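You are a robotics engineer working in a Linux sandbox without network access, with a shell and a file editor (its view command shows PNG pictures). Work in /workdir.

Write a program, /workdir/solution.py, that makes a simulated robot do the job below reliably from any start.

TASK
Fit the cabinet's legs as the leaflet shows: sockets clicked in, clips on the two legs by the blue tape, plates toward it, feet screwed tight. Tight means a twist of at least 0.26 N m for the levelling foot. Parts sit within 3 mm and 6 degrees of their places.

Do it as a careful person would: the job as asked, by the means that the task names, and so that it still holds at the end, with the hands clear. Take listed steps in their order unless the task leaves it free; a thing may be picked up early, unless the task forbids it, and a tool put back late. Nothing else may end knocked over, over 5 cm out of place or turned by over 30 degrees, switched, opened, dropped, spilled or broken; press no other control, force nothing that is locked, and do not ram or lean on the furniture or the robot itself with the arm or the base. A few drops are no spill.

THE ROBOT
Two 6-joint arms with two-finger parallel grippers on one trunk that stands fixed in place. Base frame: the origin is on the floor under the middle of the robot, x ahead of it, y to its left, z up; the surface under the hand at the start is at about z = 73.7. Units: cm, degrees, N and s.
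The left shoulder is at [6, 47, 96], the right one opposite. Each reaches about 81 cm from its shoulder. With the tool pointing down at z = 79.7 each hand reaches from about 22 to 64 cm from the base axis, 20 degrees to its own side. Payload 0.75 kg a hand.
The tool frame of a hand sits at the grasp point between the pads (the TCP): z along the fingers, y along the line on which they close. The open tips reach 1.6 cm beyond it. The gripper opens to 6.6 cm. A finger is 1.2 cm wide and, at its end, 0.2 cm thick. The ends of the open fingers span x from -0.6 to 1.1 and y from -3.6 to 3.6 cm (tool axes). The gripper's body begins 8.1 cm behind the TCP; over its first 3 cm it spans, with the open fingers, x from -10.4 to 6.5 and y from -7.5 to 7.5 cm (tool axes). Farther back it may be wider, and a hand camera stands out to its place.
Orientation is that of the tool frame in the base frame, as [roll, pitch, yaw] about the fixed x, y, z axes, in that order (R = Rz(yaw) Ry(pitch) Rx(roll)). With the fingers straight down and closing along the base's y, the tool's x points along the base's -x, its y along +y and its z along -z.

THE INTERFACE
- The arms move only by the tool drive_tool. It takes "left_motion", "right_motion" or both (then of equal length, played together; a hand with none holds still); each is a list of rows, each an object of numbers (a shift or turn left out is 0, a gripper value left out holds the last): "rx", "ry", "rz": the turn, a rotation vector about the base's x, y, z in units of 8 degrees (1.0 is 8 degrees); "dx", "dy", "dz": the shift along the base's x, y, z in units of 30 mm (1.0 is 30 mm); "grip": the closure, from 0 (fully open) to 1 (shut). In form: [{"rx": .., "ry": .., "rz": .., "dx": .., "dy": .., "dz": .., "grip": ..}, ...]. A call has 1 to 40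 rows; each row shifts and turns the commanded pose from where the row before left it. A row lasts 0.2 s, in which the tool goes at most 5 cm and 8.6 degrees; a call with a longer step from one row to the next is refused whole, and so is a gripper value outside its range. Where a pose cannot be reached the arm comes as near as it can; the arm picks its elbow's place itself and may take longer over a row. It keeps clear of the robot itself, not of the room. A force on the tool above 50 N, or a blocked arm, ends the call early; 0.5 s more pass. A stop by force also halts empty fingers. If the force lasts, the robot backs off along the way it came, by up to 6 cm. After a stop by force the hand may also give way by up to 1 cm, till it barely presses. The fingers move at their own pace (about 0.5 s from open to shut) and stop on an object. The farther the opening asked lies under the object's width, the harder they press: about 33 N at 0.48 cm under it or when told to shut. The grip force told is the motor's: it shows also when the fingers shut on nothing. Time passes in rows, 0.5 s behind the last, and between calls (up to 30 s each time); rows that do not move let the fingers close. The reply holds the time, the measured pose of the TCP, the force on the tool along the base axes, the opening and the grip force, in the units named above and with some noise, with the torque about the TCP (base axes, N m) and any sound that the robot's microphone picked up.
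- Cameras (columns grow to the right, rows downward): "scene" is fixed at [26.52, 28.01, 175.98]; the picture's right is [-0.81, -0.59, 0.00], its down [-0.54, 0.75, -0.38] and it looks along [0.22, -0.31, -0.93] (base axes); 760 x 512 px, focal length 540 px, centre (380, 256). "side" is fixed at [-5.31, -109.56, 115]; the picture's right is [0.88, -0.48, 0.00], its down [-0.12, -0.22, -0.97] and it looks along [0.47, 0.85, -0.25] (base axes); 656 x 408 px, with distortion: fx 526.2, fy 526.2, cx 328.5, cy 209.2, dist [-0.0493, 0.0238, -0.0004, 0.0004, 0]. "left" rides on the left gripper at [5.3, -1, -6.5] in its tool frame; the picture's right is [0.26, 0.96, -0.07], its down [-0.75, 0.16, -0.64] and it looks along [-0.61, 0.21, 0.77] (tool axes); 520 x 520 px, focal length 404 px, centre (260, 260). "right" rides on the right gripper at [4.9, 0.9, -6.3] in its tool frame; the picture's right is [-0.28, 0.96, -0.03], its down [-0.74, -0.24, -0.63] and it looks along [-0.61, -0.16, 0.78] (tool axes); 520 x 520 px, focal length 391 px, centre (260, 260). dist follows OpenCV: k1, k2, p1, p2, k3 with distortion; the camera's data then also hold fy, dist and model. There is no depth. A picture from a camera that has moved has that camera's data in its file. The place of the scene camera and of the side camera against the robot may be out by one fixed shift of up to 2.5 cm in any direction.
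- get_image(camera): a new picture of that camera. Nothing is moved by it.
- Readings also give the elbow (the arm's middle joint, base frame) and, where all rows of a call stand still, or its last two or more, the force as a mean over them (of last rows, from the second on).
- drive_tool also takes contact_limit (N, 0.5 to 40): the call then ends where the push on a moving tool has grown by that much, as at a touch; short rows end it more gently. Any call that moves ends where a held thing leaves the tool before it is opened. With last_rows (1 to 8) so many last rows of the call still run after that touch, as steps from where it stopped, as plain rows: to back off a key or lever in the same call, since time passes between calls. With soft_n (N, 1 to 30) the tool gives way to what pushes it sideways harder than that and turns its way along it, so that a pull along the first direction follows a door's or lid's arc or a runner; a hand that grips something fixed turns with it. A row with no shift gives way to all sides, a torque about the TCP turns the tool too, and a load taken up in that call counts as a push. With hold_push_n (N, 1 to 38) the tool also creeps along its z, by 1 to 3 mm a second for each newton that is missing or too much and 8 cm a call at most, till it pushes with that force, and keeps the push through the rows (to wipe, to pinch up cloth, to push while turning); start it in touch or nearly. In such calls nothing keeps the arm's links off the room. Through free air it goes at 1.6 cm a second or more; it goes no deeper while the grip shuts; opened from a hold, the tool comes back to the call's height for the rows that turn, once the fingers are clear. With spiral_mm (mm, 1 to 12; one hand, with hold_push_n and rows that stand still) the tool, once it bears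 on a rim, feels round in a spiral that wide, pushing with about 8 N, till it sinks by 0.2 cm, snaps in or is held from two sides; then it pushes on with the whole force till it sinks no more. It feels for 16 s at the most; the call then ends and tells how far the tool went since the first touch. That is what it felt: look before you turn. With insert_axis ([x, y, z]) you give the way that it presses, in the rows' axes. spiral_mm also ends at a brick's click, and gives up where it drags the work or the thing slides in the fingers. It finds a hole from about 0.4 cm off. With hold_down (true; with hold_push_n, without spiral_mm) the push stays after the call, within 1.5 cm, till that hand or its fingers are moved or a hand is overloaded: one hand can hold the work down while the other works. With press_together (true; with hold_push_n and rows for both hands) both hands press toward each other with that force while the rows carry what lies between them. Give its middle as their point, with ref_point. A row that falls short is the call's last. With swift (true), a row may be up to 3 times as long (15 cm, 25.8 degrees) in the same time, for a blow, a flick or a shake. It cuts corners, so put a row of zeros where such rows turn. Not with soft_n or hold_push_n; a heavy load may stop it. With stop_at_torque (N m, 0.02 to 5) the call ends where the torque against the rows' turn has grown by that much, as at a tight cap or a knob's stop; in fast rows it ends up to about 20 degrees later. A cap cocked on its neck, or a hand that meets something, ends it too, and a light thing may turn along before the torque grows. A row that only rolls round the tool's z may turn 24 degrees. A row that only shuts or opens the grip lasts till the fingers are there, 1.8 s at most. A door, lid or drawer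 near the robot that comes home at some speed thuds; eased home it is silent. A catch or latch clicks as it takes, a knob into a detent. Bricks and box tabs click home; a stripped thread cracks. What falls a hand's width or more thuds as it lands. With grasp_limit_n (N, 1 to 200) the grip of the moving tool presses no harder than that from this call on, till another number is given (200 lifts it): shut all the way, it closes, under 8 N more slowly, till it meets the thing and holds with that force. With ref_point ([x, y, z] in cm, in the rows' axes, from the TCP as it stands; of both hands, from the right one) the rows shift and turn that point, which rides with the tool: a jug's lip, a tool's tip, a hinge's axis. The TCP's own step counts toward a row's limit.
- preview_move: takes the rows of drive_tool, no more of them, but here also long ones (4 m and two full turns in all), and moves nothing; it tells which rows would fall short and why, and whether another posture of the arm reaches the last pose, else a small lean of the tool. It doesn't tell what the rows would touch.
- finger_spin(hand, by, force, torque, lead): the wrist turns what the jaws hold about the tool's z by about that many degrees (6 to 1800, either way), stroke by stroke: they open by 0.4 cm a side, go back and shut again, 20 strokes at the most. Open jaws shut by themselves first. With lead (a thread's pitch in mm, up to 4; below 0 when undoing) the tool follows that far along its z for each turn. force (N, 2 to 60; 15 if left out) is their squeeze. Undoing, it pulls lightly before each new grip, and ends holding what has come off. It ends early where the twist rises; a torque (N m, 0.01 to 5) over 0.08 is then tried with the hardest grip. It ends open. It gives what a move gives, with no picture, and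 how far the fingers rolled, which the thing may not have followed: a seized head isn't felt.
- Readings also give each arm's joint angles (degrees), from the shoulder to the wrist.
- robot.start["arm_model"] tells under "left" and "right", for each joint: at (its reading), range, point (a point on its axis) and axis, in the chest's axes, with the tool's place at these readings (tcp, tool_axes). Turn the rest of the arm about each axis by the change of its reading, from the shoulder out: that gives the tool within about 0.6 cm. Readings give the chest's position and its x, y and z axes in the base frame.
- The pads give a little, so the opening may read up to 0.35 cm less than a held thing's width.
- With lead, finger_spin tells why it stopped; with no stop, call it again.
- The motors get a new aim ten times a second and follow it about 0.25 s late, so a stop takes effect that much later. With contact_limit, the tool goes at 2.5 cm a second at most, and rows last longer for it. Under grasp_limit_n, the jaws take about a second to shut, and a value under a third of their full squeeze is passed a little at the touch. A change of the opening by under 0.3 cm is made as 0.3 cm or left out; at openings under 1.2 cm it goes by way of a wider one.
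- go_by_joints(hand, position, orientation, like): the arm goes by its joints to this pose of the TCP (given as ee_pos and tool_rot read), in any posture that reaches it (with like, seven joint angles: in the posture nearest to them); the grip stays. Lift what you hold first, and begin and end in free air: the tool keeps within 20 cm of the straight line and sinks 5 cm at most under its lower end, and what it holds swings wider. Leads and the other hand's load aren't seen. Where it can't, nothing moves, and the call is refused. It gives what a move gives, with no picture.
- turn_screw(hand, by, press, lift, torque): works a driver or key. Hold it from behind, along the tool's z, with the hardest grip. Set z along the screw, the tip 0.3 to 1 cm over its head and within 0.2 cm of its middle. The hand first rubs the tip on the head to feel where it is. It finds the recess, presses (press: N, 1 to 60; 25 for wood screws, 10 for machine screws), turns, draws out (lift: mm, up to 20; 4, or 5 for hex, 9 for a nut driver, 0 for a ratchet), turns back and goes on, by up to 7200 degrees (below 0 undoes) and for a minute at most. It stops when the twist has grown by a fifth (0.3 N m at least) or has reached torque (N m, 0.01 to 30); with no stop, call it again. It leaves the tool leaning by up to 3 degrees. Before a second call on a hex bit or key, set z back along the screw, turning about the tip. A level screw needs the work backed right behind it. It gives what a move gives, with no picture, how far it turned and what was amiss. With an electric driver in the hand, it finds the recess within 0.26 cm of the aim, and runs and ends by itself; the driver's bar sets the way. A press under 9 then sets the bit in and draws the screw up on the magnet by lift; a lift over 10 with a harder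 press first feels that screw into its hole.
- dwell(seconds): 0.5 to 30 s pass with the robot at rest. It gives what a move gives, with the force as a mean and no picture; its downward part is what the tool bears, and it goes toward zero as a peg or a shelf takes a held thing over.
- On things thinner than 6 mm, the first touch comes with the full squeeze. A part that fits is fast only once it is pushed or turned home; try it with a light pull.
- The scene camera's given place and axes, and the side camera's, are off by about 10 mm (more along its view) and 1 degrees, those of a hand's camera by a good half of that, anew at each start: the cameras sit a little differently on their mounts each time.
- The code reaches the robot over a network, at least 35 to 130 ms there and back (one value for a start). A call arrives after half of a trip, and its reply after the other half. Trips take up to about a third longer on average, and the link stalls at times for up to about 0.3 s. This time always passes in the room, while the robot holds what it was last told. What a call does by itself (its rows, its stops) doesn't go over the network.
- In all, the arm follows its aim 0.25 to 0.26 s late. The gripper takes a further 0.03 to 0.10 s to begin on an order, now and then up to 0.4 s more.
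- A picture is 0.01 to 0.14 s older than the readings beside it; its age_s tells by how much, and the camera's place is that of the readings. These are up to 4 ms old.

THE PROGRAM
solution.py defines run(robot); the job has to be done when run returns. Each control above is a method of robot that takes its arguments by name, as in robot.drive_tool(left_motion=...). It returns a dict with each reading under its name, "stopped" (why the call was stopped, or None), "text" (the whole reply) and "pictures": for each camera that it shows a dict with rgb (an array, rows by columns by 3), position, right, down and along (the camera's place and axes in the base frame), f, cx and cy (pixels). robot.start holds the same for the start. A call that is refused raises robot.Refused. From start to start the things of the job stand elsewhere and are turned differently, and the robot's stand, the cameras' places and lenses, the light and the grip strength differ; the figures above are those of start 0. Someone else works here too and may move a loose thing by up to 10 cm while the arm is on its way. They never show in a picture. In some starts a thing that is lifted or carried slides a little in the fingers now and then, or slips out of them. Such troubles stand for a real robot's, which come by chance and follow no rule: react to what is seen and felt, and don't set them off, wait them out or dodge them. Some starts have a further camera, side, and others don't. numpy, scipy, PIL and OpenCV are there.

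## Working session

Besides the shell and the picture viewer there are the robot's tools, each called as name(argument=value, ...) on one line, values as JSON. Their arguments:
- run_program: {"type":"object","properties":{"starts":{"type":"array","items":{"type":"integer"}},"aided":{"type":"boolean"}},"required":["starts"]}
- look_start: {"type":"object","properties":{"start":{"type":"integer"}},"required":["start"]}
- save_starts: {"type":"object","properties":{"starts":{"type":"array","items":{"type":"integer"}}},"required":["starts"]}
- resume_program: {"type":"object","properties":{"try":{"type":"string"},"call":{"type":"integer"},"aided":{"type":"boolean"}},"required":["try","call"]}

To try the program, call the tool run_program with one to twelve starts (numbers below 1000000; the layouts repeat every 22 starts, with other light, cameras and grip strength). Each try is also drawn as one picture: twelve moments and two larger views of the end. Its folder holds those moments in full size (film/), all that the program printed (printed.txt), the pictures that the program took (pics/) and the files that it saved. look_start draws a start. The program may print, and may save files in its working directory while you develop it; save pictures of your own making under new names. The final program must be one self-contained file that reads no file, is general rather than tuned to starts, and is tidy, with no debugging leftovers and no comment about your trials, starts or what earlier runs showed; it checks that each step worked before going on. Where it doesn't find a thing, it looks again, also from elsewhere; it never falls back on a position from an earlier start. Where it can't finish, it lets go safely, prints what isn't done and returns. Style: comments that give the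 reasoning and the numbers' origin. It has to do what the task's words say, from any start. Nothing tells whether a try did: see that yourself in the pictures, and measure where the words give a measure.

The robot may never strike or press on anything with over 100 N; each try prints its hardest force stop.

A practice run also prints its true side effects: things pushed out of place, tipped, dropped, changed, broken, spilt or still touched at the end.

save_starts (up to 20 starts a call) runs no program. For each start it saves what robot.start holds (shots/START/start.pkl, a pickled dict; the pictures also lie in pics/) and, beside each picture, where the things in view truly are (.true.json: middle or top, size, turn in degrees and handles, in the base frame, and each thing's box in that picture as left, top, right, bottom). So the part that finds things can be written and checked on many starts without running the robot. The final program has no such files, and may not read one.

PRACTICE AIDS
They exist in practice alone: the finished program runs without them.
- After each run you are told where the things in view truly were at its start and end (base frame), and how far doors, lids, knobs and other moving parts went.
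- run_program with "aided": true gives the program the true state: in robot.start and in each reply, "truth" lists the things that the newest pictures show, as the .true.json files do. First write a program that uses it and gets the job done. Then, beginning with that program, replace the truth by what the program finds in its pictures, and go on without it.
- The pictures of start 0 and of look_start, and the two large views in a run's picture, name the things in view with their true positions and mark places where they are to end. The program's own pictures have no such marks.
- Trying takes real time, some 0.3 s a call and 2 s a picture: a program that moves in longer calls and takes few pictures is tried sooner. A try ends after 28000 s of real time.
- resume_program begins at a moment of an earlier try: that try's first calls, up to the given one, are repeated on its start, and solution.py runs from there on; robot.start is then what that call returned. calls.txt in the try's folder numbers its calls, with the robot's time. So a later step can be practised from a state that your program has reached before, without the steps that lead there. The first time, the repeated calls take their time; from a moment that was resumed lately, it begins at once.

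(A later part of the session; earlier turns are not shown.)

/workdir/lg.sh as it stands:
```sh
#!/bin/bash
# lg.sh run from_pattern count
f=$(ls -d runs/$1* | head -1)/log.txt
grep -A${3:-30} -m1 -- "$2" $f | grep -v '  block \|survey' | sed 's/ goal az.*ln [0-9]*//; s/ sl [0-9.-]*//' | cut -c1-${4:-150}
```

```bash
cd /workdir && ./lg.sh 033_start336 "== back left foot" 60 220; ls runs/033_start336*; grep -n "thud" runs/033_start336*/calls.txt | head
```

```text
1196 #72 c716 == back left foot 0
1200 #73 c718   sight sup 0.95/197 0.79 0
1200 #73 c718   look 12.50 [-0.16 -0.25 0.10] foot[62.52 -32.40 76.14] y101 t0.3
1204 #73 c722   round r[62.34 -32.45 78.24] az 10 ln 8 Fz -1 Tz -0.01 gap 6.60 off[-0.01 -0.02 -0.01]
1209 #73 c725   lifted foot True r[62.06 -32.44 80.38] az 10 ln 7 Fz -5 Tz -0.06 gap 4.46 off[-0.24 -0.04 -0.34]
1213 #73 c726   freed foot r[62.13 -32.53 80.48] az 10 ln 8 Fz -3 Tz -0.10 gap 4.46 off[-0.17 -0.13 -0.24]
1221 #73 c727   !! ['heard: thud, thud, thud', 'stopped in row 35 (right hand): the held thing left the tool; the commanded pose is now the measured one']
1221 #73 c727 PRINT back left foot: the right arm was stopped (stopped in row 35 (right hand): the held thing left the tool; the commanded pose is now the measured one)
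1221 #73 c727 == back left foot 1
1236 #75 c737   sight
1236 #75 c737   search [32.89 4.42 90.34] None
1246 #76 c739   sight
1246 #76 c739   search [36.00 5.00 96.00] None
1263 #77 c742   sight
1263 #77 c742   search [36.00 -5.00 96.00] None
1278 #78 c745   sight
1278 #78 c745   search [35.00 27.00 96.00] None
1290 #79 c747   sight
1290 #79 c747   search [56.00 5.00 96.00] None
1313 #80 c750   sight
1313 #80 c750   search [56.00 -5.00 96.00] None
1328 #81 c753   sight sup 0.84/38 0.71 89
1328 #81 c753   search [46.00 27.00 96.00] foot[31.47 23.70 75.06] y82 t89.5
1340 #82 c755   sight
1340 #82 c755   search [46.00 27.00 96.00] None
1346 #83 c758   sight
1346 #83 c758   search [35.00 -27.00 96.00] None
1358 #84 c760   sight
1358 #84 c760   search [46.00 -27.00 96.00] None
1374 #85 c763   sight
1374 #85 c763   search [60.00 27.00 96.00] None
1390 #86 c766   sight
1390 #86 c766   search [60.00 -27.00 96.00] None
1405 #87 c769   sight
1405 #87 c769   search [35.00 51.00 96.00] None
1418 #88 c771   sight
1418 #88 c771   search [50.00 51.00 96.00] None
1429 #89 c773   sight
1429 #89 c773   search [63.00 47.00 96.00] None
1443 #90 c776   sight
1443 #90 c776   search [35.00 -51.00 96.00] None
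1454 #91 c778   sight
1454 #91 c778   search [50.00 -51.00 96.00] None
1465 #92 c780   sight
1465 #92 c780   search [63.00 -47.00 96.00] None
1465 #92 c780 PRINT back left foot: no loose foot is to be seen
1465 #92 c780 == back left foot 2
1489 #94 c792   sight sup 0.96/164 0.84 0
1489 #94 c792   look 12.50 [-0.11 -0.15 0.03] foot[38.30 -31.05 76.09] y91 t0.3
1492 #94 c794   round r[38.23 -31.12 78.22] az 30 ln 4 Fz 2 Tz -0.04 gap 6.58 off[0.00 -0.03 0.05]
1497 #94 c797   lifted foot True r[37.97 -31.13 80.51] az 30 ln 3 Fz -6 Tz -0.04 gap 4.50 off[-0.19 -0.04 -0.20]
1501 #94 c798   freed foot r[38.11 -31.12 80.55] az 29 ln 4 Fz -3 Tz -0.04 gap 4.50 off[-0.05 -0.03 -0.16]
1507 #95 c800   load sup 0.91/146 [0.00 -0.02 -0.01 -0.04 0.16 0.12] foot[36.90 -0.24 88.39] y127 t0.3
1507 #95 c800   panel sup 1.00/80 sup 1.00/32 sup 1.00/41 [0.05 0.01 -0.00 0.01 0.08 0.11] panel[43.21 5.73 75.66] y-98 t0.1
1514 #95 c806   down r[33.32 4.83 79.57] az 66 ln 4 Fz 5 Tz -0.01 gap 4.50 off[0.12 0.19 0.05]
calls.txt
film
film.png
log.txt
p_001.pkl
p_002.pkl
p_003.pkl
p_004.pkl
p_005.pkl
p_006.pkl
p_007.pkl
p_008.pkl
p_009.pkl
p_010.pkl
p_011.pkl
p_012.pkl
p_013.pkl
p_014.pkl
p_015.pkl
p_016.pkl
p_017.pkl
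p_018.pkl
p_019.pkl
p_020.pkl
p_021.pkl
p_022.pkl
p_023.pkl
p_024.pkl
p_025.pkl
p_026.pkl
p_027.pkl
p_028.pkl
p_029.pkl
p_030.pkl
p_031.pkl
p_032.pkl
p_033.pkl
p_034.pkl
p_035.pkl
p_036.pkl
p_037.pkl
p_038.pkl
p_039.pkl
p_040.pkl
p_041.pkl
p_042.pkl
p_043.pkl
p_044.pkl
p_045.pkl
p_046.pkl
p_047.pkl
p_048.pkl
p_049.pkl
p_050.pkl
p_051.pkl
p_052.pkl
p_053.pkl
p_054.pkl
p_055.pkl
p_056.pkl
p_057.pkl
p_058.pkl
p_059.pkl
p_060.pkl
p_061.pkl
p_062.pkl
p_063.pkl
p_064.pkl
p_065.pkl
p_066.pkl
p_067.pkl
p_068.pkl
p_069.pkl
p_070.pkl
p_071.pkl
p_072.pkl
p_073.pkl
p_074.pkl
p_075.pkl
p_076.pkl
p_077.pkl
p_078.pkl
p_079.pkl
p_080.pkl
p_081.pkl
p_082.pkl
p_083.pkl
p_084.pkl
p_085.pkl
p_086.pkl
p_087.pkl
p_088.pkl
p_089.pkl
p_090.pkl
p_091.pkl
p_092.pkl
p_093.pkl
p_094.pkl
p_095.pkl
p_096.pkl
p_097.pkl
p_098.pkl
p_099.pkl
p_100.pkl
p_101.pkl
p_102.pkl
p_103.pkl
p_104.pkl
p_105.pkl
p_106.pkl
p_107.pkl
p_108.pkl
p_109.pkl
p_110.pkl
p_111.pkl
p_112.pkl
p_113.pkl
p_114.pkl
p_115.pkl
p_116.pkl
p_117.pkl
p_118.pkl
p_119.pkl
p_120.pkl
p_121.pkl
p_122.pkl
p_123.pkl
p_124.pkl
p_125.pkl
p_126.pkl
p_127.pkl
p_128.pkl
p_129.pkl
p_130.pkl
p_131.pkl
p_132.pkl
p_133.pkl
p_134.pkl
p_135.pkl
p_136.pkl
p_137.pkl
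p_138.pkl
p_139.pkl
p_140.pkl
p_141.pkl
p_142.pkl
p_143.pkl
p_144.pkl
p_145.pkl
p_146.pkl
p_147.pkl
p_148.pkl
p_149.pkl
p_150.pkl
p_151.pkl
p_152.pkl
p_153.pkl
p_154.pkl
p_155.pkl
p_156.pkl
p_157.pkl
p_158.pkl
p_159.pkl
p_160.pkl
p_161.pkl
p_162.pkl
p_163.pkl
p_164.pkl
p_165.pkl
p_166.pkl
p_167.pkl
p_168.pkl
p_169.pkl
p_170.pkl
p_171.pkl
p_172.pkl
p_173.pkl
p_174.pkl
p_175.pkl
p_176.pkl
p_177.pkl
p_178.pkl
p_179.pkl
p_180.pkl
p_181.pkl
p_182.pkl
p_183.pkl
p_184.pkl
p_185.pkl
p_186.pkl
p_187.pkl
p_188.pkl
p_189.pkl
p_190.pkl
p_191.pkl
p_192.pkl
p_193.pkl
p_194.pkl
p_195.pkl
p_196.pkl
p_197.pkl
p_198.pkl
p_199.pkl
p_200.pkl
p_201.pkl
p_202.pkl
p_203.pkl
p_204.pkl
p_205.pkl
p_206.pkl
p_207.pkl
p_208.pkl
p_209.pkl
pics
printed.txt
s_1144.pkl
s_1167.pkl
s_1169.pkl
s_1187.pkl
s_124.pkl
s_153.pkl
s_182.pkl
s_232.pkl
s_263.pkl
s_293.pkl
s_345.pkl
s_401.pkl
s_434.pkl
s_48.pkl
s_501.pkl
s_638.pkl
s_716.pkl
s_75.pkl
s_890.pkl
solution.py
```

```bash
cd /workdir && cat src/70_handling.py
```

```text
# ---------------------------------------------------------------------------
# Handling the parts
# ---------------------------------------------------------------------------

# Heights on each kind: where the pads should bear, and how low the fingertips may come
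# (clear of the socket's flange, and of what the clip and the foot lie on).
GRIPS = {"socket": (1.75, 0.75), "leg": (4.0, 2.5), "clip": (1.05, 0.35), "foot": (0.95, 0.3)}
LEEWAY = 2.0  # how much wider than a part the fingers open
# The push (N) that tries whether a part has found its hole, and how far it then sinks at least;
# on the rim it reads 0.25 at most. The socket's pegs are tight, and the foot soon meets its thread.
ENTRY = {"socket": (16.0, 0.35), "leg": (9.0, 0.38), "clip": (8.0, 0.35), "foot": (7.0, 0.2)}
LEANS = np.arange(0.0, 46.0, 4.0)
AZIMUTHS = np.arange(-180.0, 180.0, 10.0)
ATTITUDES = np.array([frame(axes=leaning(azimuth, lean)) for lean in LEANS for azimuth in AZIMUTHS])


def grasps(thing, attitudes=ATTITUDES):
    """Tool poses that hold an upright part. The fingers always close level, so a lean doesn't tip it."""
    bearing, lowest = np.array(GRIPS[thing.kind]) * thing.shape.scale
    poses, fingers = attitudes.copy(), attitudes[..., :3, 2]
    beyond = (bearing - lowest - 0.6 * norm(fingers[..., :2], axis=-1)) / -fingers[..., 2]
    poses[..., :3, 3] = carry(thing.pose, UP * bearing) + fingers * (beyond - FINGER_REACH)[..., None]
    return poses


def righting_grasps(part):
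    """Tool poses that hold a fallen part by its widest round, closing along the line that it is tilted about;
    and with each, the part's pose in the tool's frame."""
    bearing = part.bodies[0].mean(axis=0)
    height = bearing[2] - np.vstack(part.bodies)[:, 2].min() - 0.35  # the fingertips stay off what it lies on
    spins, tools, loads = range(0, 360, 30 if tilt_of(part.pose) > 165 else 360), [], []
    for spin, side, lean in itertools.product(spins, (-90, 90), range(-48, 49, 4)):
        pose = spun(part.pose, heading(part.pose[2]) - 90 + spin)
        axes = leaning(yaw_of(pose) + side, lean)
        beyond = min((height - 0.6 * norm(axes[:2, 2])) / -axes[2, 2], 0.8)
        tools.append(frame(bearing + axes[:, 2] * (beyond - FINGER_REACH), axes))
        loads.append(inv(tools[-1]) @ pose)
    return np.array(tools), loads


def alike(thing):
    """The poses in which the part would sit just the same."""
    return np.array([spun(thing.pose, turn) for turn in range(0, 360, thing.shape.period or 15)])


class Hands(Bench):
    # Planning

    def grasp_costs(self, arm, part, goal=None):
        """All grasps of the part, and their strain at the pick and, if there is one, at the goal."""
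        poses = grasps(part)
        lift = frame(UP * 2.5)  # the way out of a hole or into one must be in reach, too
        costs = arm.strain(lift @ poses)
        if part.kind == "clip":  # the fingers must miss the plate's corners, which a lean brings nearer
            skew = np.abs(poses[:, :3, 1] @ part.pose[:3, 1])
            costs += np.where(skew + 0.4 * norm(poses[:, :2, 2], axis=1) < 0.42, 3 * skew ** 2, np.inf)
        if part.kind == "leg":  # the tenon has to show: inside the picture, and not behind the leg's own rim
            cameras = poses @ arm.mount
            rays = unit(carry(part.pose, -UP * part.shape.stem) - cameras[:, :3, 3])
            above = np.degrees(np.arcsin(arm.upper_ray[1]) - np.arcsin((rays * cameras[:, :3, 1]).sum(axis=1)))
            aslant = np.degrees(np.arccos(-rays[:, 2]))
            costs += (np.maximum(above + 8, 0) + 0.4 * np.maximum(28 - aslant, 0)) * (0.1 if goal is None else 1.0)
        if goal is not None:
            lift = frame(UP * (self.way_in(part.kind) + 0.5))
            costs += 1.5 * arm.strain((lift @ alike(goal) @ inv(part.pose))[:, None] @ poses).min(axis=0)
        return poses, costs

    def easiest(self, part, poses, costs, places):
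        """(cost, index) of the best tool pose that has room for holding the part at its place."""
        best = np.inf, 0
        for i in np.argsort(costs):
            if costs[i] >= best[0]:
                break
            room = self.room(poses[i], part.shape.waist + LEEWAY, places[i])
            if room > 0.1:
                best = min(best, (costs[i] + 4 * max(1.0 - room, 0), i))
        return best

    def best_grasp(self, arm, part, goal=None, later=0.0):
        """(cost, tool pose) of the easiest grasp, with its later costs; the cost is infinite if there is none."""
        poses, costs = self.grasp_costs(arm, part, goal)
        cost, i = self.easiest(part, poses, costs + later, [part.place] * len(poses))
        return cost, poses[i]

    def way_in(self, kind):
        """How far a part sinks from its first touch to its seat."""
        return self.shapes["leg"].height if kind == "clip" else self.shapes[kind].stem

    def tool_for(self, arm, goal):
        """The easiest tool pose that brings the load to the goal, or to a pose that is as good."""
        poses = alike(goal) @ inv(arm.load.pose)
        costs = arm.strain(frame(UP * 0.5) @ poses, 140, spare=0)
        if np.isinf(costs.min()):
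            raise Trouble(f"the {goal.kind} can't be brought there as it is held")
        return poses[costs.argmin()]

    # Picking and setting down

    def close_look(self, arm, part, grasp):
        """Looks at a loose part from just over its grasp; if it isn't there, from higher up."""
        for distance, radius, least in ((12.5, 1.5, 0.55), (30.0, 13.0, 0.8)):
            seen = self.sight(self.look_at(arm, part, grasp[:3, :3], distance), part, radius, least)
            if seen:
                if norm(seen.middle - part.middle) > 2 and part.sunk and seen.sunk:
                    break  # its block may have been moved, with all the others in it
                if part.kind == "socket" and not seen.fallen:
                    seen.pose = spun(seen.pose, quarter_turns(seen, part))
                log("  look", distance, seen.place - part.place, seen)  #DEV
                return seen if radius < 2 else self.settled(seen)
        self.loose.remove(part)
        raise Trouble(f"the {part.kind} isn't where it was")

    def take_hold(self, arm, part, grasp):
        """From above the part: down round it, and shut."""
        above = raised(grasp, part.shape.height - GRIPS[part.kind][1] * self.scale + 0.8)
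        arm.move(raised(above, max(arm.tool[2, 3] - above[2, 3], 0)), above, pace=2.5, grip=part.shape.waist + LEEWAY)
        arm.settle(above, 0.15, tries=3)
        arm.move(grasp, pace=1.0)
        if not arm.settle(grasp, 0.07, tries=4):
            arm.settle(grasp, 0.2, tries=3)
        log("  round", arm, grasp)  #DEV
        arm.confirm(grasp, 0.5, f"the fingers don't get round the {part.kind}")
        self.shut_on(arm, part)

    def shut_on(self, arm, part):
        arm.set_grip(0)
        if not self.holds(arm, part):
            trouble = Missing if arm.gap < part.shape.waist else Trouble
            arm.set_grip(OPENING)
            raise trouble(f"the fingers missed the {part.kind}")

    @staticmethod
    def holds(arm, part):
        width = 2 * part.shape.radius if part.fallen else part.shape.waist
        return -0.55 < arm.gap - width < 0.25  # the pads give by up to 0.35

    def pick(self, arm, part, goal=None, later=0.0):
        for _ in range(4):
            part = self.stand_up(part)
            cost, grasp = self.best_grasp(arm, part, goal, later)
            if np.isinf(cost):
                break
            seen = self.close_look(arm, part, grasp)
            near = norm(seen.place - part.place) < 2 and not seen.fallen
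            turn = abs(wrap(yaw_of(seen.pose) - yaw_of(part.pose))) if part.kind == "clip" else 0
            part.pose, part.sunk = seen.pose, seen.sunk
            grasp = grasps(part, grasp)
            if near and turn < 8 and arm.slack(raised(grasp, 2.5)) > 0:
                self.take_hold(arm, part, grasp)
                pose = inv(arm.tool) @ part.pose
                pose[1, 3] -= carry(pose, UP * GRIPS[part.kind][0] * self.scale)[1]  # the fingers centre it
                self.lift(arm, part, pose)
                return
        raise Trouble(f"the {arm.side} hand can't get at the {part.kind}")

    def lift(self, arm, part, pose):
        """Lifts the part that the fingers have shut on, and that has this pose in the tool's frame."""
        self.loose.remove(part)
        arm.load = Thing(part.shape, pose, sunk=False)
        arm.relax()
        above = raised(arm.tool, 2.5)
        arm.move(above, pace=0.6)
        log("  lifted", part.kind, part.sunk, arm, above)  #DEV
        if part.sunk:  # a stem that is twisted in its hole jams and brings the block along; this sets it free
            arm.play(arm.track([turned(above, part.place, 5 * toward(angle)[1]) for angle in range(0, 721, 45)]))
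            log("  freed", part.kind, arm, above)  #DEV
        self.check_load(arm)

    @staticmethod
    def let_go(arm):
        arm.relax()
        here, arm.load = arm.tool, None
        arm.set_grip(arm.gap + LEEWAY - 0.3)
        arm.move(raised(here, 3.0), arm.eased(raised(here, 6.0)), pace=1.5)

    def stands(self, kind, taker, goal=None, tilts=()):
        """The poses in which a part can be stood on the panel, or laid at these tilts, and their costs to the taker."""
        poses, costs = [], []
        for x, y in itertools.product((-7.5, -5, -2.5, 0, 2.5, 5, 7.5), (-10, -7, -3, 0, 3, 7)):
            place = carry(self.panel.pose, np.array([x, y, 0]) * self.scale)
            part = self.standing(kind, place, yaw_of(self.panel.pose))
            if near_any(part, self.parts(), 8):
                continue
            for turn in range(0, 360, 15):
                poses.append(spun(part.pose, turn))
                if turn < (part.shape.period or 1):
                    # Nearer the front, a part that topples may fall off the table.
                    costs.append(self.best_grasp(taker, part.at(poses[-1]), goal)[0] + 0.5 * (y < -5))
                else:
                    costs.append(costs[-(part.shape.period or 15) // 15])
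            # Laid down, it costs more than any strain; least where the next go is easiest,
            # which is in the panel's middle, with its top pointing just past the shoulder.
            for tilt, turn in itertools.product(tilts, range(-180, 180, 15)):
                poses.append(self.standing(kind, place, taker.outward(place) - 90 + turn, tilt).pose)
                costs.append(15 + tilt / 3 + abs(abs(turn) - 30) / 10 + norm([x, y]) / 2)
        if not poses:
            raise Trouble(f"there is no place to stand the {kind}")
        return np.array(poses), np.array(costs)

    def best_stand(self, arm, load, stands):
        """(cost, tool pose) for setting this load down in the best of these poses."""
        tools = stands[0] @ inv(load.pose)
        costs = np.where(tools[:, 2, 2] < -0.6, arm.strain(frame(UP) @ tools), np.inf)  # a lean of 53 degrees at most
        cost, i = self.easiest(load, tools, costs + stands[1], stands[0][:, :3, 3])
        return cost, tools[i]

    def set_down(self, arm, stands):
        cost, tool = self.best_stand(arm, arm.load, stands)
        if np.isinf(cost):
            raise Trouble(f"there is no place to stand the {arm.load.kind}")
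        part = arm.load.at(tool @ arm.load.pose)
        if part.fallen:
            self.travel(arm, raised(tool, 3.0))
        else:  # on its narrow stem it has to be set plumb
            with contextlib.suppress(Unseen):  # once it is down, it can be looked at from elsewhere
                self.look_with_load(arm, tool, part.place - UP * part.shape.stem)
            axis = tool[:3, :3] @ arm.load.pose[:3, 2]
            axes = rot(np.degrees(np.cross(axis, UP))) @ tool[:3, :3]
            tool = frame(part.place - axes @ arm.load.place, axes)
            if np.isinf(arm.strain(tool, 140, spare=0)):
                raise Trouble(f"the {part.kind} can't be set down there as it is held")
        arm.move(raised(tool, 2.0), raised(tool, 0.4), pace=2.0)
        arm.settle(raised(tool, 0.4), 0.1, tries=3)
        arm.move(raised(tool, -0.1), pace=0.2)
        arm.push(raised(tool, -0.1), 2.0)
        log("  down", arm, tool)  #DEV
        # A part that has slid in the fingers touches early; a gap of more than that is air.
        arm.confirm(tool, 1.5, f"the {part.kind} doesn't come down to the panel")
        self.loose.append(self.settled(part.at(arm.tool @ arm.load.pose)))
        self.let_go(arm)
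        return self.loose[-1]

    def stand_up(self, part):
        """Stands a fallen part on the panel. The hand takes it leaning one way and sets it down leaning the other,
        which rights it by up to 100 degrees; so it may take several goes."""
        for _ in range(7):
            if not part.fallen:
                return part
            tilts = [tilt for tilt in RESTS[part.kind] if 0 < tilt < tilt_of(part.pose) + 14]
            (poses, loads), offers = righting_grasps(part), []
            for arm in self.arms:
                stands, costs = self.stands(part.kind, arm, tilts=tilts), arm.strain(frame(UP * 2.5) @ poses)
                for i in np.flatnonzero(np.isfinite(costs)):
                    costs[i] += self.best_stand(arm, part.at(loads[i]), stands)[0]
                offers.append((*self.easiest(part, poses, costs, [part.place] * len(poses)), arm, stands))
            cost, i, arm, stands = min(offers, key=lambda offer: offer[0])
            log("  righting", part, cost, arm.side)  #DEV
            if np.isinf(cost):
                break
            seen = self.close_look(arm, part, poses[i])
            turn = np.degrees(np.cross(part.pose[:3, 2], seen.pose[:3, 2]))[2]
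            grasp = upright(seen.middle, turn) @ frame(-part.middle) @ poses[i]
            as_planned = norm(seen.middle - part.middle) < 2 and seen.pose[:3, 2] @ part.pose[:3, 2] > 0.98
            part.pose, part.sunk = seen.pose, seen.sunk
            if as_planned:
                self.travel(arm, raised(grasp, 6.0))
                self.take_hold(arm, part, grasp)
                self.lift(arm, part, loads[i])
                part = self.set_down(arm, stands)
        raise Trouble(f"the fallen {part.kind} can't be stood up")

    def hand_over(self, giver, part, taker, goal):
        """Stands a part on the panel where, and turned so that, the taker can best bring it to the goal."""
        stands = self.stands(part.kind, taker, goal)
        # It has to be set down with the same lean as it is picked with.
        later = [self.best_stand(giver, part.at(inv(grasp) @ part.pose), stands)[0]
                 for grasp in grasps(part)[::len(AZIMUTHS)]]
        self.pick(giver, part, later=np.repeat(later, len(AZIMUTHS)))
        return self.set_down(giver, stands)

    # Fitting

    def aim_load(self, arm, corner):
        """The tool pose at which the load first touches its hole. Both are taken from one picture,
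        so that what is left of the arm's errors drops out."""
        kind = arm.load.kind
        mouth = raised(self.seat(kind, corner), self.way_in(kind))
        goal = arm.load.at(self.panel.pose @ mouth)
        view, panel = self.look_with_load(arm, self.tool_for(arm, goal), goal.place - UP * goal.shape.stem)
        # While the panel is pushed back, the clips' plates creep toward its middle by 2 or 3 degrees.
        lead = 1.3 * np.sign(CORNERS[corner][0]) if kind == "clip" else 0
        goal = upright(carry(panel, mouth[:3, 3]), yaw_of(panel) + lead)
        if kind in ("clip", "foot"):  # a leg has some play in its socket
            leg = self.fitted[corner]["leg"].at(panel @ self.seat("leg", corner))
            others = [part for part in self.parts() if part.kind != "leg"]
            fit = Fit(view, leg, (0.05, 0.05, 0.03, 1.5, 1.5, 0.1), others=others)
            log("  leg top", fit, fit.thing.top - leg.top)  #DEV
            if fit.support > 0.6:
                goal = shifted(goal, fit.thing.top - leg.top)
        return self.tool_for(arm, arm.load.at(goal))

    @staticmethod
    def sunk_by(arm, touch):
        """How far the load has gone down since the tool had the pose of the first touch."""
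        return (carry(touch, arm.load.place) - carry(arm.tool, arm.load.place))[2]

    @staticmethod
    def wiggle(arm, pose, radius, twist, force):
        """Bears down while the load goes once round a small circle and twists to and fro."""
        centre = carry(pose, arm.load.place)
        circle = [turned(shifted(pose, toward(angle) * radius), centre, twist * toward(2 * angle)[1])
                  for angle in range(0, 421, 30)]
        arm.play(arm.track(circle + [pose], force))

    def feel_in(self, arm, touch):
        """Sets the load on its hole and slides it in growing circles until it sinks. Tells whether it did.

        It slides under 4 N: more would drag the loose panel or swing the part in the fingers."""
        force, depth = ENTRY[arm.load.kind]
        twist = 30 if arm.load.kind == "leg" else 12  # degrees for each cm of radius; a leg's turn is hard to see
        arm.move(raised(touch, 2.0), raised(touch, 0.35), pace=2.0)
        arm.settle(raised(touch, 0.35), 0.05, carry(arm.load.pose, -UP * arm.load.shape.stem))
        arm.move(raised(touch, -0.05), pace=0.2)
        log("  touch", arm, touch)  #DEV
        for radius in (0.0, 0.08, 0.16, 0.24, 0.32):
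            if radius:
                self.wiggle(arm, raised(touch, -self.sunk_by(arm, touch)), radius, twist * radius, 3.5)
            arm.push(raised(touch, -self.sunk_by(arm, touch)), force)
            log("  circle", radius, arm, touch)  #DEV
            if self.sunk_by(arm, touch) > depth:
                return True
        return False

    def press_home(self, arm, touch, firmly=False):
        """Pushes the entered load down to its seat, a socket until it clicks. Tells whether it got there."""
        kind, way, force = arm.load.kind, self.way_in(arm.load.kind), 3.0
        # A part that binds would throw the soft arm sideways, so the aim is never far ahead of it.
        while kind != "socket" and force < 16 and (before := self.sunk_by(arm, touch)) < way - 0.4:
            arm.move(raised(touch, -before - (0.5 if before < 3.5 else 0.8)), pace=0.5)
            if self.sunk_by(arm, touch) < before + 0.12:
                force += 1.5
                self.wiggle(arm, raised(touch, -before - 0.1), 0.1, 6.0 if kind == "clip" else 2.0, force)
            log("  down", force, arm, touch)  #DEV
        # The socket's snap takes up to 32 N, and the joints' friction reads as some newtons more.
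        # Under that much, a hand that leans by over 15 degrees cocks the socket; so it leaves that to a new grasp.
        for force in range(18, 70 if firmly or tilt_of(touch) > 165 else 30, 5) if kind == "socket" else (4, 9):
            if self.clicked() or arm.reading("force")[2] > 41:
                break
            arm.push(frame(arm.tool[:3, 3] - UP * 0.05, touch[:3, :3]), force)
            log("  press", force, arm, raised(touch, -way), self.link.heard)  #DEV
        return self.clicked() if kind == "socket" else -0.3 < self.sunk_by(arm, touch) - way < 0.45

    def clicked(self):
        return any(sound in self.link.heard for sound in ("snap", "click"))

    def check_seat(self, arm, kind, corner, axes):
        """Looks at a part on its corner, notes its pose, and returns how far it is off: x, y, z, tilt, turn."""
        view, seat = self.look_at(arm, self.stack(corner)[kind], axes), self.seat(kind, corner)
        panel = self.see_panel(view)
        part = self.fitted[corner].pop(kind)
        turns = {"foot": FLUTE_TURNS, "clip": range(-32, 33, 8)}.get(kind, [0])
        # Once let go, it may have dropped to its seat.
        poses = [panel @ spun(pose, turn) for pose in (part.pose, seat) for turn in turns]
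        hidden = view.mask(view.cover + bodies_of(other for other in self.parts() if other.top[2] > poses[0][2, 3] + 1))
        poses += peaks(view, [part.at(pose) for pose in poses], grid(1.0, 0.1), 3.5, hidden, 1)
        fit = max((Fit(view, part.at(pose), (0.3, 0.3, 0.3, 1.5, 1.5, 6.0), reaches, self.parts())
                   for pose in poses for reaches in ((14, 8, 5, 3, 3), (5, 3, 3))), key=lambda fit: fit.closeness)
        log("  seat", fit, to_six(inv(panel @ seat) @ fit.pose), fit.thing)  #DEV
        if fit.support < 0.55:
            self.fitted[corner][kind] = part
            return np.full(5, np.inf)
        self.fitted[corner][kind] = part.at(inv(panel) @ fit.pose)
        off = inv(panel @ seat) @ fit.pose
        return np.r_[off[:3, 3], tilt_of(off), wrap(yaw_of(off)) if kind == "clip" else 0]

    def insert(self, arm, corner):
        """Brings the load onto its corner; a foot only into the mouth of its thread."""
        kind = arm.load.kind
        for count in range(3):
            if count == 2 and kind == "socket":  # its pegs are hidden, and may lie the other way
                arm.load.pose = spun(arm.load.pose, 90)
            touch, home = self.aim_load(arm, corner), False
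            self.link.heard = ""
            try:
                home = self.feel_in(arm, touch) and (kind == "foot" or self.press_home(arm, touch))
            finally:
                # A part that is well in stays there, whatever has happened: it would pull up what it is in.
                if home or self.sunk_by(arm, touch) > 0.55:
                    self.leave_load(arm, corner)
            if not arm.load:
                return
            arm.relax()
            arm.move(raised(touch, 1.5), pace=0.3)
        raise Trouble(f"the {kind} doesn't go in")

    def leave_load(self, arm, corner):
        """Notes that the load is now on the corner, and that the panel has gone along with it."""
        pose, kind, arm.load = arm.tool @ arm.load.pose, arm.load.kind, None
        off = (pose - self.panel.pose @ self.seat(kind, corner))[:3, 3]
        self.note_panel(shifted(self.panel.pose, off))
        # If it seems lower than its seat, the fingers have slid down on it.
        self.fitted[corner][kind] = Thing(self.shapes[kind], inv(self.panel.pose) @ raised(pose, max(-off[2], 0)))
```

```bash
cd /workdir && cat src/60_bench.py
```

```text
# ---------------------------------------------------------------------------
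# The bench: what is where, and the looks that keep this true
# ---------------------------------------------------------------------------

KIT = {"socket": 4, "leg": 4, "clip": 2, "foot": 4}
# The least likeness in the scene picture, where clutter reaches 0.7 (0.4 for the clip's thin outline).
SURE = {"socket": 0.78, "leg": 0.72, "clip": 0.42, "foot": 0.8}
PANEL_DOUBT = (1.0, 1.0, 0.05, 0.2, 0.2, 3.0)
# Ahead of a shoulder and inward from it; a look takes in 8 cm before such a place, and 15 cm beyond and beside it.
SEARCH_PLACES = ((29, -4), (44, -4), (57, 0), (54, 20), (40, 20), (29, 20), (30, 42), (50, 42))


@functools.lru_cache
def hand_points(opening):
    """Points on the hand's underside: the fingers, the cross that its body forms, the camera."""
    half, points = opening / 2, []
    for share in np.linspace(0, 1, 12):
        width, thickness = 0.6 + 1.9 * share, min(0.3 + 4.8 * share, 4.2)
        finger = oblong(-width, width, half, half + thickness, 1.8 - 9.9 * share)
        points += [finger, finger * [1, -1, 1]]
    body = [oblong(-4, 4, -7.5, 7.5, -8.1), oblong(-10.4, 6.5, -2.5, 2.5, -8.1), oblong(4, 6.8, -2.3, 2.3, -5.4)]
    return np.vstack(points + [along(face, 1.2)[0] for face in body])


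class Bench:
    def __init__(self, robot):
        self.link = Link(robot)
        self.arms = [Arm(self.link, side) for side in ("left", "right")]
        self.shapes, self.panel, self.edge, self.scene_pose = None, None, None, None
        self.blocks, self.loose = {}, []
        self.fitted = {corner: {} for corner in CORNERS}  # by kind, with poses in the panel's frame
        self.done = set()  # (kind, corner) of those that were found to sit right
        self.setbacks = 0  # how many tries in a row have gone wrong

    @property
    def scale(self):
        return self.panel.shape.scale

    @property
    def table(self):
        return self.panel.place[2] - PANEL[2] * self.scale

    @property
    def standoff(self):
        """How much farther off to look, so that a new try doesn't get the picture that has just failed."""
        return 2.5 * (self.setbacks % 3)

    @property
    def boards(self):
        return [self.panel] + list(self.blocks.values())

    def stack(self, corner):
        return {kind: thing.at(self.panel.pose @ thing.pose) for kind, thing in self.fitted[corner].items()}

    def parts(self, but_near=None):
        """All parts on the bench, or those that aren't at or under the given point."""
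        parts = self.loose + [thing for corner in CORNERS for thing in self.stack(corner).values()]
        return [part for part in parts
                if but_near is None or norm((part.place - but_near)[:2]) > 2.5 or part.place[2] > but_near[2] + 4]

    def missing(self, kind):
        """How many parts of this kind aren't known to be on the bench or in a hand."""
        known = self.parts() + [arm.load for arm in self.arms if arm.load]
        return KIT[kind] - sum(part.kind == kind for part in known)

    def clutter(self):
        """What spoils the outline of a dark load by lying behind it."""
        return self.parts() + [Thing(self.shapes["print"], self.panel.pose)]

    def arm_for(self, corner):
        return self.arms["right" in corner]

    def nearer_arm(self, place):
        return min(self.arms, key=lambda arm: norm(arm.shoulder - place))

    def seat(self, kind, corner):
        """Where a part belongs, in the panel's frame."""
        height = {"socket": 0, "foot": self.shapes["socket"].height + self.shapes["leg"].height}
        return frame(np.array(CORNERS[corner]) * self.scale + UP * height.get(kind, self.shapes["socket"].height))

    def standing(self, kind, place, yaw, tilt=0):
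        """A loose part with its middle over this place. Upright, it is in its block, or else on its stem."""
        board = next((board for board in self.boards if board.outside(place) < 0), None)
        sunk = tilt == 0 and board is not None and board.kind == HOMES.get(kind)
        part = Thing(self.shapes[kind], frame(axes=rot_z(yaw) @ rot([tilt, 0, 0])), sunk)
        level = (board.place[2] if board else self.table) - np.vstack(part.bodies)[:, 2].min()
        return part.at(shifted(part.pose, [*(place[:2] - part.middle[:2]), level]))

    def settled(self, part):
        """A part that was seen from afar, where its height hardly shows, brought to rest on what is under it."""
        if not part.fallen:
            return self.standing(part.kind, part.middle, yaw_of(part.pose))
        return self.standing(part.kind, part.middle, heading(part.pose[:3, 2]) + 90, tilt_of(part.pose))

    # Getting about

    def room(self, pose, opening, at=None, load=None):
        """How far the hand and its load stay from everything, apart from what is at the point where they work."""
        hand = hand_points(min(opening, OPENING))
        points = carry(pose, np.vstack([hand] + ([body[::4] for body in load.bodies] if load else [])))
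        body = carry(pose, hand[hand[:, 2] < -5])
        gaps = [other.clearance(points) for other in self.parts(but_near=at) if norm((other.pose - pose)[:2, 3]) < 22]
        for board in self.boards:
            some = points if at is None or board.outside(at) > 0 else body
            gaps.append(np.maximum(board.outside(some), some[:, 2] - board.place[2]))
        return min(np.concatenate(gaps + [body[:, 2] - self.table]))

    def travel(self, arm, goal, grip=None):
        """Goes up, over everything near the way, and down to the goal, with the other arm out of the way."""
        for other in self.arms:
            if other is not arm and norm(other.tool[:3, 3] - self.rest(other)[:3, 3]) > 6:
                self.fly(other, self.rest(other))
        self.fly(arm, goal, grip)

    def fly(self, arm, goal, grip=None):
        here = arm.tool
        way = np.linspace(here[:2, 3], goal[:2, 3], 30)
        tops = [part.top[2] for part in self.parts() if norm(way - part.place[:2], axis=1).min() < 11]
        hang = norm(carry(arm.load.pose, -UP * arm.load.shape.stem)) if arm.load else 2.0
        level = max(tops + [TABLE_GUESS + 4]) + hang + 2.5
        if norm(way[-1] - way[0]) < 0.4:
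            level = 0
        first, last = (arm.eased(raised(pose, max(level - pose[2, 3], 0))) for pose in (here, goal))
        # A load goes slowly, so that it wouldn't fly off the table if it slipped out.
        arm.move(*arm.sweep(first, last), arm.eased(goal), pace=2.0 if arm.load else 4.3, grip=grip)

    @staticmethod
    def rest(arm):
        """Before its own shoulder, where it hides little of the table from the scene camera."""
        return frame(arm.shoulder + [18, np.sign(arm.shoulder[1]) * 7, 5], DOWN)

    def park(self):
        for arm in self.arms:
            if arm.command is None:
                arm.back_off()
            if norm(arm.tool[:3, 3] - self.rest(arm)[:3, 3]) > 3:
                self.fly(arm, self.rest(arm))

    # Looking

    def view(self, arm, margin=0.06):
        return View(self.link.picture(arm.side), arm.tool @ arm.mount, finger_bodies(arm.tool, arm.gap, margin))

    def look_at(self, arm, part, axes, distance=13.0):
        """A view of the whole part, with the tool's axes as given, from no nearer than the open hand has room."""
        for further in range(30):
            pose = arm.looking(axes, part.middle, distance + self.standoff + part.shape.height / 2 + further)
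            axes = arm.eased(pose)[:3, :3]
            if pose[2, 3] > part.top[2] + 3.5 and arm.slack(pose) > 0.3 and self.room(pose, OPENING) > 1.2:
                break
        self.travel(arm, pose, OPENING)
        return self.view(arm)

    def calibrate(self):
        self.park()
        picture = self.link.picture("scene")
        scene = View(picture, camera_pose(picture))
        rough, middle = panel_by_its_tape(scene), np.array([np.mean(WORK_AREA), 0, TABLE_GUESS])
        for arm in self.arms:
            if rough is None:
                self.travel(arm, arm.looking(leaning(arm.outward(middle), 0), middle, 55), OPENING)
                rough = panel_by_its_tape(self.view(arm, 0.7))
        if rough is None:
            raise Trouble("the panel isn't to be seen")
        calibration = Calibration(self.arms, *rough)
        calibration.misses(calibration.values)
        for arm in self.arms:
            sights = 0
            for look in LOOKS:
                self.travel(arm, look_pose(arm, calibration.panel, look), OPENING)
                view = self.view(arm, 0.7)
                radius, turn = (10, 9) if sights == 0 else (5, 6)
                fit = find_panel(view, calibration.panel, radius, turn, (4, 4, 3, 4, 4, 5))
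                log("cal", arm.side, look, fit, to_six(inv(calibration.panel.pose) @ fit.pose))  #DEV
                if fit.support > 0.85 and fit.count > 45:
                    calibration.add(arm, view, fit)
                    sights += 1
            if sights < 6:
                raise Trouble(f"the {arm.side} hand can't make out the panel")
        log("calibrated", calibration.values, calibration.misses(calibration.values)[41:].std())  #DEV
        if calibration.misses(calibration.values).std() > 3:
            raise Trouble("the looks at the panel disagree")
        self.panel = calibration.panel
        self.shapes = make_shapes(self.scale)
        # With the panel known, the scene camera's own error shows.
        guesses = [self.panel.at(spun(raised(self.panel.pose, height), turn))
                   for height in (-3, 0, 3) for turn in (-2, 0, 2)]
        pose = (peaks(scene, guesses, grid(8, 0.3), 2.0, scene.mask([]), 1) or [self.panel.pose])[0]
        fit = Fit(scene, self.panel.at(pose), (3, 3, 3, 1, 1, 1), (6, 4, 3, 2, 2))
        self.scene_pose = self.panel.pose @ inv(fit.pose) @ scene.pose

    def note_panel(self, pose):
        pose = upright([*pose[:2, 3], self.panel.place[2]], yaw_of(pose))
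        for part in self.loose:
            if self.panel.outside(part.place) < 0:
                part.pose = pose @ inv(self.panel.pose) @ part.pose
        self.panel = self.panel.at(pose)

    def panel_has_turned(self):
        fit = Fit(View(self.link.picture("scene"), self.scene_pose), self.panel, PANEL_DOUBT, (12, 8, 5, 3, 2))
        log("  turned?", fit, to_six(inv(self.panel.pose) @ fit.pose))  #DEV
        return fit.support < 0.3 or abs(yaw_of(inv(self.panel.pose) @ fit.pose)) > 2

    def survey(self):
        """Finds the panel, the blocks and all loose parts anew, in the scene picture."""
        self.park()
        view = View(self.link.picture("scene"), self.scene_pose)
        known = [part for part in self.loose if part.kind == "socket"]
        # Those that were put on the panel are kept, as a pale one hardly shows there from so far.
        self.loose = [part for part in self.loose if self.panel.outside(part.middle) < 0]
        fit = Fit(view, self.panel, PANEL_DOUBT, (4, 3, 2), self.parts())
        rough = panel_by_its_tape(view) if fit.support < 0.8 else None
        if rough:
            self.note_panel(rough[0])
            fit = Fit(view, self.panel, PANEL_DOUBT, (8, 5, 3, 2), self.parts())
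        if fit.support < 0.6:
            raise Trouble("the panel isn't to be seen")
        self.note_panel(fit.pose)
        if self.edge is None:
            self.edge = table_edge(view, self.table, self.panel)
        found = []
        for kind in ("socket", "clip", "leg", "foot"):  # a socket's hole is like a leg, a clip like a foot
            level = self.table + (BOARDS[HOMES[kind]][2] * self.scale if kind in HOMES else 0)
            guess = Thing(self.shapes[kind], frame([np.mean(WORK_AREA), 0, level]))
            most = len(found) + self.missing(kind)
            for mark, fit in spot(view, guess, 66, 12) if len(found) < most else []:
                new = self.unknown(view, fit.thing, self.parts()) and not near_any(fit.thing, found)
                if mark > SURE[kind] and new and len(found) < most:
                    found.append(fit.thing)
        for name in set(HOMES.values()):
            unseen = Thing(self.shapes[name], frame(UP * (self.table + BOARDS[name][2] * self.scale)))
            inside = [part for part in found if HOMES.get(part.kind) == name and self.panel.outside(part.place) > 0]
            block = find_block(view, self.blocks.pop(name, unseen), inside, found)
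            if block:
                self.blocks[name] = block
        for thing in found:
            pixel, yaw = view.project(thing.top)[None], yaw_of(thing.pose)
            part = self.standing(thing.kind, thing.place, yaw)
            if part.sunk:
                yaw = yaw_of(self.blocks[HOMES[thing.kind]].pose)
            elif part.kind == "socket" and known:
                yaw += quarter_turns(part, min(known, key=lambda other: norm(other.place - part.place)))
            self.loose.append(self.standing(thing.kind, view.on_level(pixel, part.top[2])[0], yaw))
        log("survey", self.edge[0, 3], yaw_of(self.edge), *self.boards, *self.loose)  #DEV

    def sight(self, view, guess, radius, least):
        """The guessed part within about radius, however it rests, if it has this share of a sure likeness; or None."""
        others, close = [part for part in self.parts() if part is not guess], radius < 2
        tilts = [] if close and guess.sunk else RESTS[guess.kind]  # in its block it can't have fallen
        guesses = [guess] + [self.standing(guess.kind, guess.middle, 0, tilt)
                             for tilt in tilts if abs(tilt - tilt_of(guess.pose)) > 14]
        doubt = LEVEL_DOUBT if close and not guess.fallen else FALLEN_DOUBT
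        fits = [fit for thing in guesses for mark, fit in spot(view, thing, radius, 1 if close else 8, others, doubt)
                if mark + fit.closeness > least * SURE[guess.kind] + 0.55
                and (close or self.unknown(view, fit.thing, others))]
        best = min(fits, key=lambda fit: norm(fit.thing.middle - guess.middle) - 60 * fit.closeness, default=None)
        log("  sight", *[x for fit in fits for x in (fit, fit.closeness, int(tilt_of(fit.pose)))])  #DEV
        return best and best.thing

    def unknown(self, view, thing, others):
        """Whether a thing that was spotted is on the table, and isn't one of the others."""
        behind = view.read(view.mask(bodies_of(others)), view.project(thing.middle if thing.fallen else thing.top))
        return carry(inv(self.edge), thing.place)[0] > -2 and not behind and not near_any(thing, others)

    def search(self, kind, near=None):
        """Looks for a part that the scene picture doesn't show, with each hand over its side of the table."""
        places = [arm.shoulder + [ahead, -np.sign(arm.shoulder[1]) * inward, 0]
                  for arm in self.arms for ahead, inward in SEARCH_PLACES]
        if near is not None:
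            places = [near] + sorted(places, key=lambda place: norm((place - near)[:2]))
        for place in places:
            arm, part = self.nearer_arm(place), self.standing(kind, place, 0)
            for distance, radius in ((32.0, 15.0), (18.0, 1.9)):  # a second look confirms the first
                view = self.look_at(arm, part, leaning(arm.outward(part.place), 0), distance)
                part = self.sight(view, part, radius, 0.85)
                log("  search", place, part)  #DEV
                if part is None:
                    break
                part = self.settled(part)
            else:
                self.loose.append(part)
                return part
        raise Trouble(f"no loose {kind} is to be seen")

    def see_panel(self, view, others=()):
        """The panel's pose just as this view has it, so with the view's own small errors."""
        others = self.parts() + list(others)
        pose = self.with_sockets(view, Fit(view, self.panel, PANEL_DOUBT, (14, 8, 5, 3, 3), others), others, 0)
        if pose is None:
            pose = self.with_sockets(view, find_panel(view, self.panel, 3, 6, PANEL_DOUBT, others), others, 50)
        if pose is None:
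            raise Trouble("the panel isn't where it was")
        self.note_panel(pose)
        return pose

    def with_sockets(self, view, fit, others, least):
        """Refines a fit of the panel by the sockets on it; from near by, they tell more than its edge.

        Gives None if the picture speaks against it, or confirms fewer than the least number of points."""
        pose, weight, pull = fit.pose, fit.weight + np.diag(1 / np.square(PANEL_DOUBT)), np.zeros(6)
        fits = [fit]
        for corner, stack in self.fitted.items():
            if "socket" in stack:
                socket = stack["socket"].at(pose @ stack["socket"].pose)
                rest = [other for other in others if other.kind != "socket" or norm(other.place - socket.place) > 4]
                fit = max((Fit(view, socket, PANEL_DOUBT, reaches, rest, about=pose)
                           for reaches in ((14, 8, 5, 3, 3), (30, 20, 12, 6, 3, 3))), key=lambda fit: fit.closeness)
                if fit.support > 0.75 or ("socket", corner) in self.done:  # one that isn't done may stand high
                    fits.append(fit)
                if fit.support > 0.75:
                    weight = weight + fit.weight
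                    pull += fit.weight @ to_six(inv(pose) @ fit.pose @ inv(stack["socket"].pose))
        pose = pose @ from_six(np.linalg.solve(weight, pull))
        log("  panel", *[f for f in fits if f.count], to_six(inv(self.panel.pose) @ pose), self.panel.at(pose))  #DEV
        if fits[0].support > 0.8 and fits[0].count > 60:  # so much of the panel itself is proof enough
            fits = fits[:1]
        confirmed = sum(fit.support * fit.count for fit in fits)
        count = sum(fit.count for fit in fits if fit.count >= 12)
        # Things that stand beside an edge may spoil it; so less is asked where the panel is expected anyway.
        expected = norm((pose - self.panel.pose)[:3, 3]) < 0.5 and abs(yaw_of(inv(self.panel.pose) @ pose)) < 1.2
        return pose if confirmed >= max((0.45 if expected and least else 0.7) * count, least) else None

    def look_with_load(self, arm, tool, target):
        """Goes near the tool pose, to where the load doesn't hide the target, and sees the load and the panel.

        A dark load shows well only with the bare panel behind it."""
        view, best = View(self.link.robot.start["pictures"][arm.side], tool), (-np.inf, None)
        bodies = bodies_of(self.clutter())
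        ahead = unit(np.cross(tool[:3, 1], UP))
        least = min(self.room(raised(tool, 2.0), arm.gap, target, arm.load) - 0.2, 1.5)
        for forward, sideways, height in itertools.product((-6, -3, 0, 3), (-8, -5.5, -3, 0, 3, 5.5, 8), (3, 6, 9)):
            pose = shifted(tool, ahead * forward + tool[:3, 1] * sideways + UP * (height + self.standoff))
            load = arm.load.at(pose @ arm.load.pose)
            view.pose = pose @ arm.mount
            hidden = view.mask(finger_bodies(pose, arm.gap, 0.1) + load.bodies, 6)
            worth = -view.read(hidden, view.project(target + disc(2.4, 0))).mean()
            if load.shape.tint == DARK:
                pixels = view.project(carry(load.pose, disc(2.0, -load.shape.stem)))
                off_panel = self.panel.outside(view.on_level(pixels, self.panel.place[2])) > 0
                worth -= 2 * np.mean(off_panel | view.read(view.mask(bodies), pixels))
            worth -= 0.03 * norm([forward, sideways, height]) + max(1 - arm.slack(pose), 0)
            if worth > best[0]:  # the way on from there is straight
                room = min(self.room(between(pose, raised(tool, 2.0), share), arm.gap, target, arm.load)
                           for share in (0, 0.3, 0.6))
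                best = max(best, (worth - 3 * max(least - room, 0), pose), key=lambda pair: pair[0])
        self.travel(arm, best[1])
        self.check_load(arm)
        view = self.view(arm)
        self.see_load(arm, view)
        return view, self.see_panel(view)

    @staticmethod
    def check_load(arm):
        if arm.empty:
            raise Trouble(f"the {arm.load.kind} slipped out of the fingers")

    def see_load(self, arm, view):
        """Finds how the part lies in the fingers, where it may have slid or swung."""
        load = arm.load.at(arm.tool @ arm.load.pose)
        up, across = load.pose[:3, 2], arm.tool[:3, 1]
        ahead = unit(np.cross(across, up))
        grip = frame(carry(load.pose, UP * GRIPS[load.kind][0] * self.scale), np.c_[ahead, np.cross(up, ahead), up])
        turns = FLUTE_TURNS if load.kind in ("foot", "clip") else [0]
        others = self.clutter() if load.shape.tint == DARK else []
        load.sunk = load.kind == "leg"  # its tenon is left out until the body is found

        def best_fit(poses):
            return max((Fit(view, load.at(spun(pose, turn)), (0.3, 0.15, 0.3, 1.5, 4.0, 4.0), (12, 8, 5, 3, 3),
                            others, pose @ inv(load.pose) @ grip) for pose in poses for turn in turns),
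                       key=lambda fit: fit.closeness)

        fit = best_fit([load.pose])
        if fit.support < 0.85:
            swung = [load.at(grip @ frame(axes=rot_y(angle)) @ inv(grip) @ load.pose) for angle in range(-24, 25, 4)]
            pads, hidden = np.array([ahead, up, across]), view.mask(view.cover)
            poses = [pose for guess in swung for pose in peaks(view, [guess], grid(1.5, 0.1) @ pads, 3.5, hidden, 1)]
            # That search is misled where the hand's shadow makes a pale part dark; fits that begin near it aren't.
            moved = best_fit(poses + [shifted(load.pose, slide) for slide in grid(0.8, 0.35) @ pads])
            moved = max(moved, best_fit([moved.pose]), key=lambda fit: fit.closeness)
            if moved.closeness > fit.closeness + 0.08:
                fit = moved
        if load.kind == "leg":
            load.sunk = False
            fit = best_fit([spun(fit.pose, tenon_turn(view, fit.thing, others))])
        log("  load", fit, to_six(inv(grip) @ fit.pose @ inv(load.pose) @ grip), fit.thing)  #DEV
        if fit.support < 0.6:
            raise Unseen(f"the {load.kind} can't be made out in the fingers")
        arm.load = load.at(inv(arm.tool) @ fit.pose)
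        view.cover += fit.thing.bodies
```

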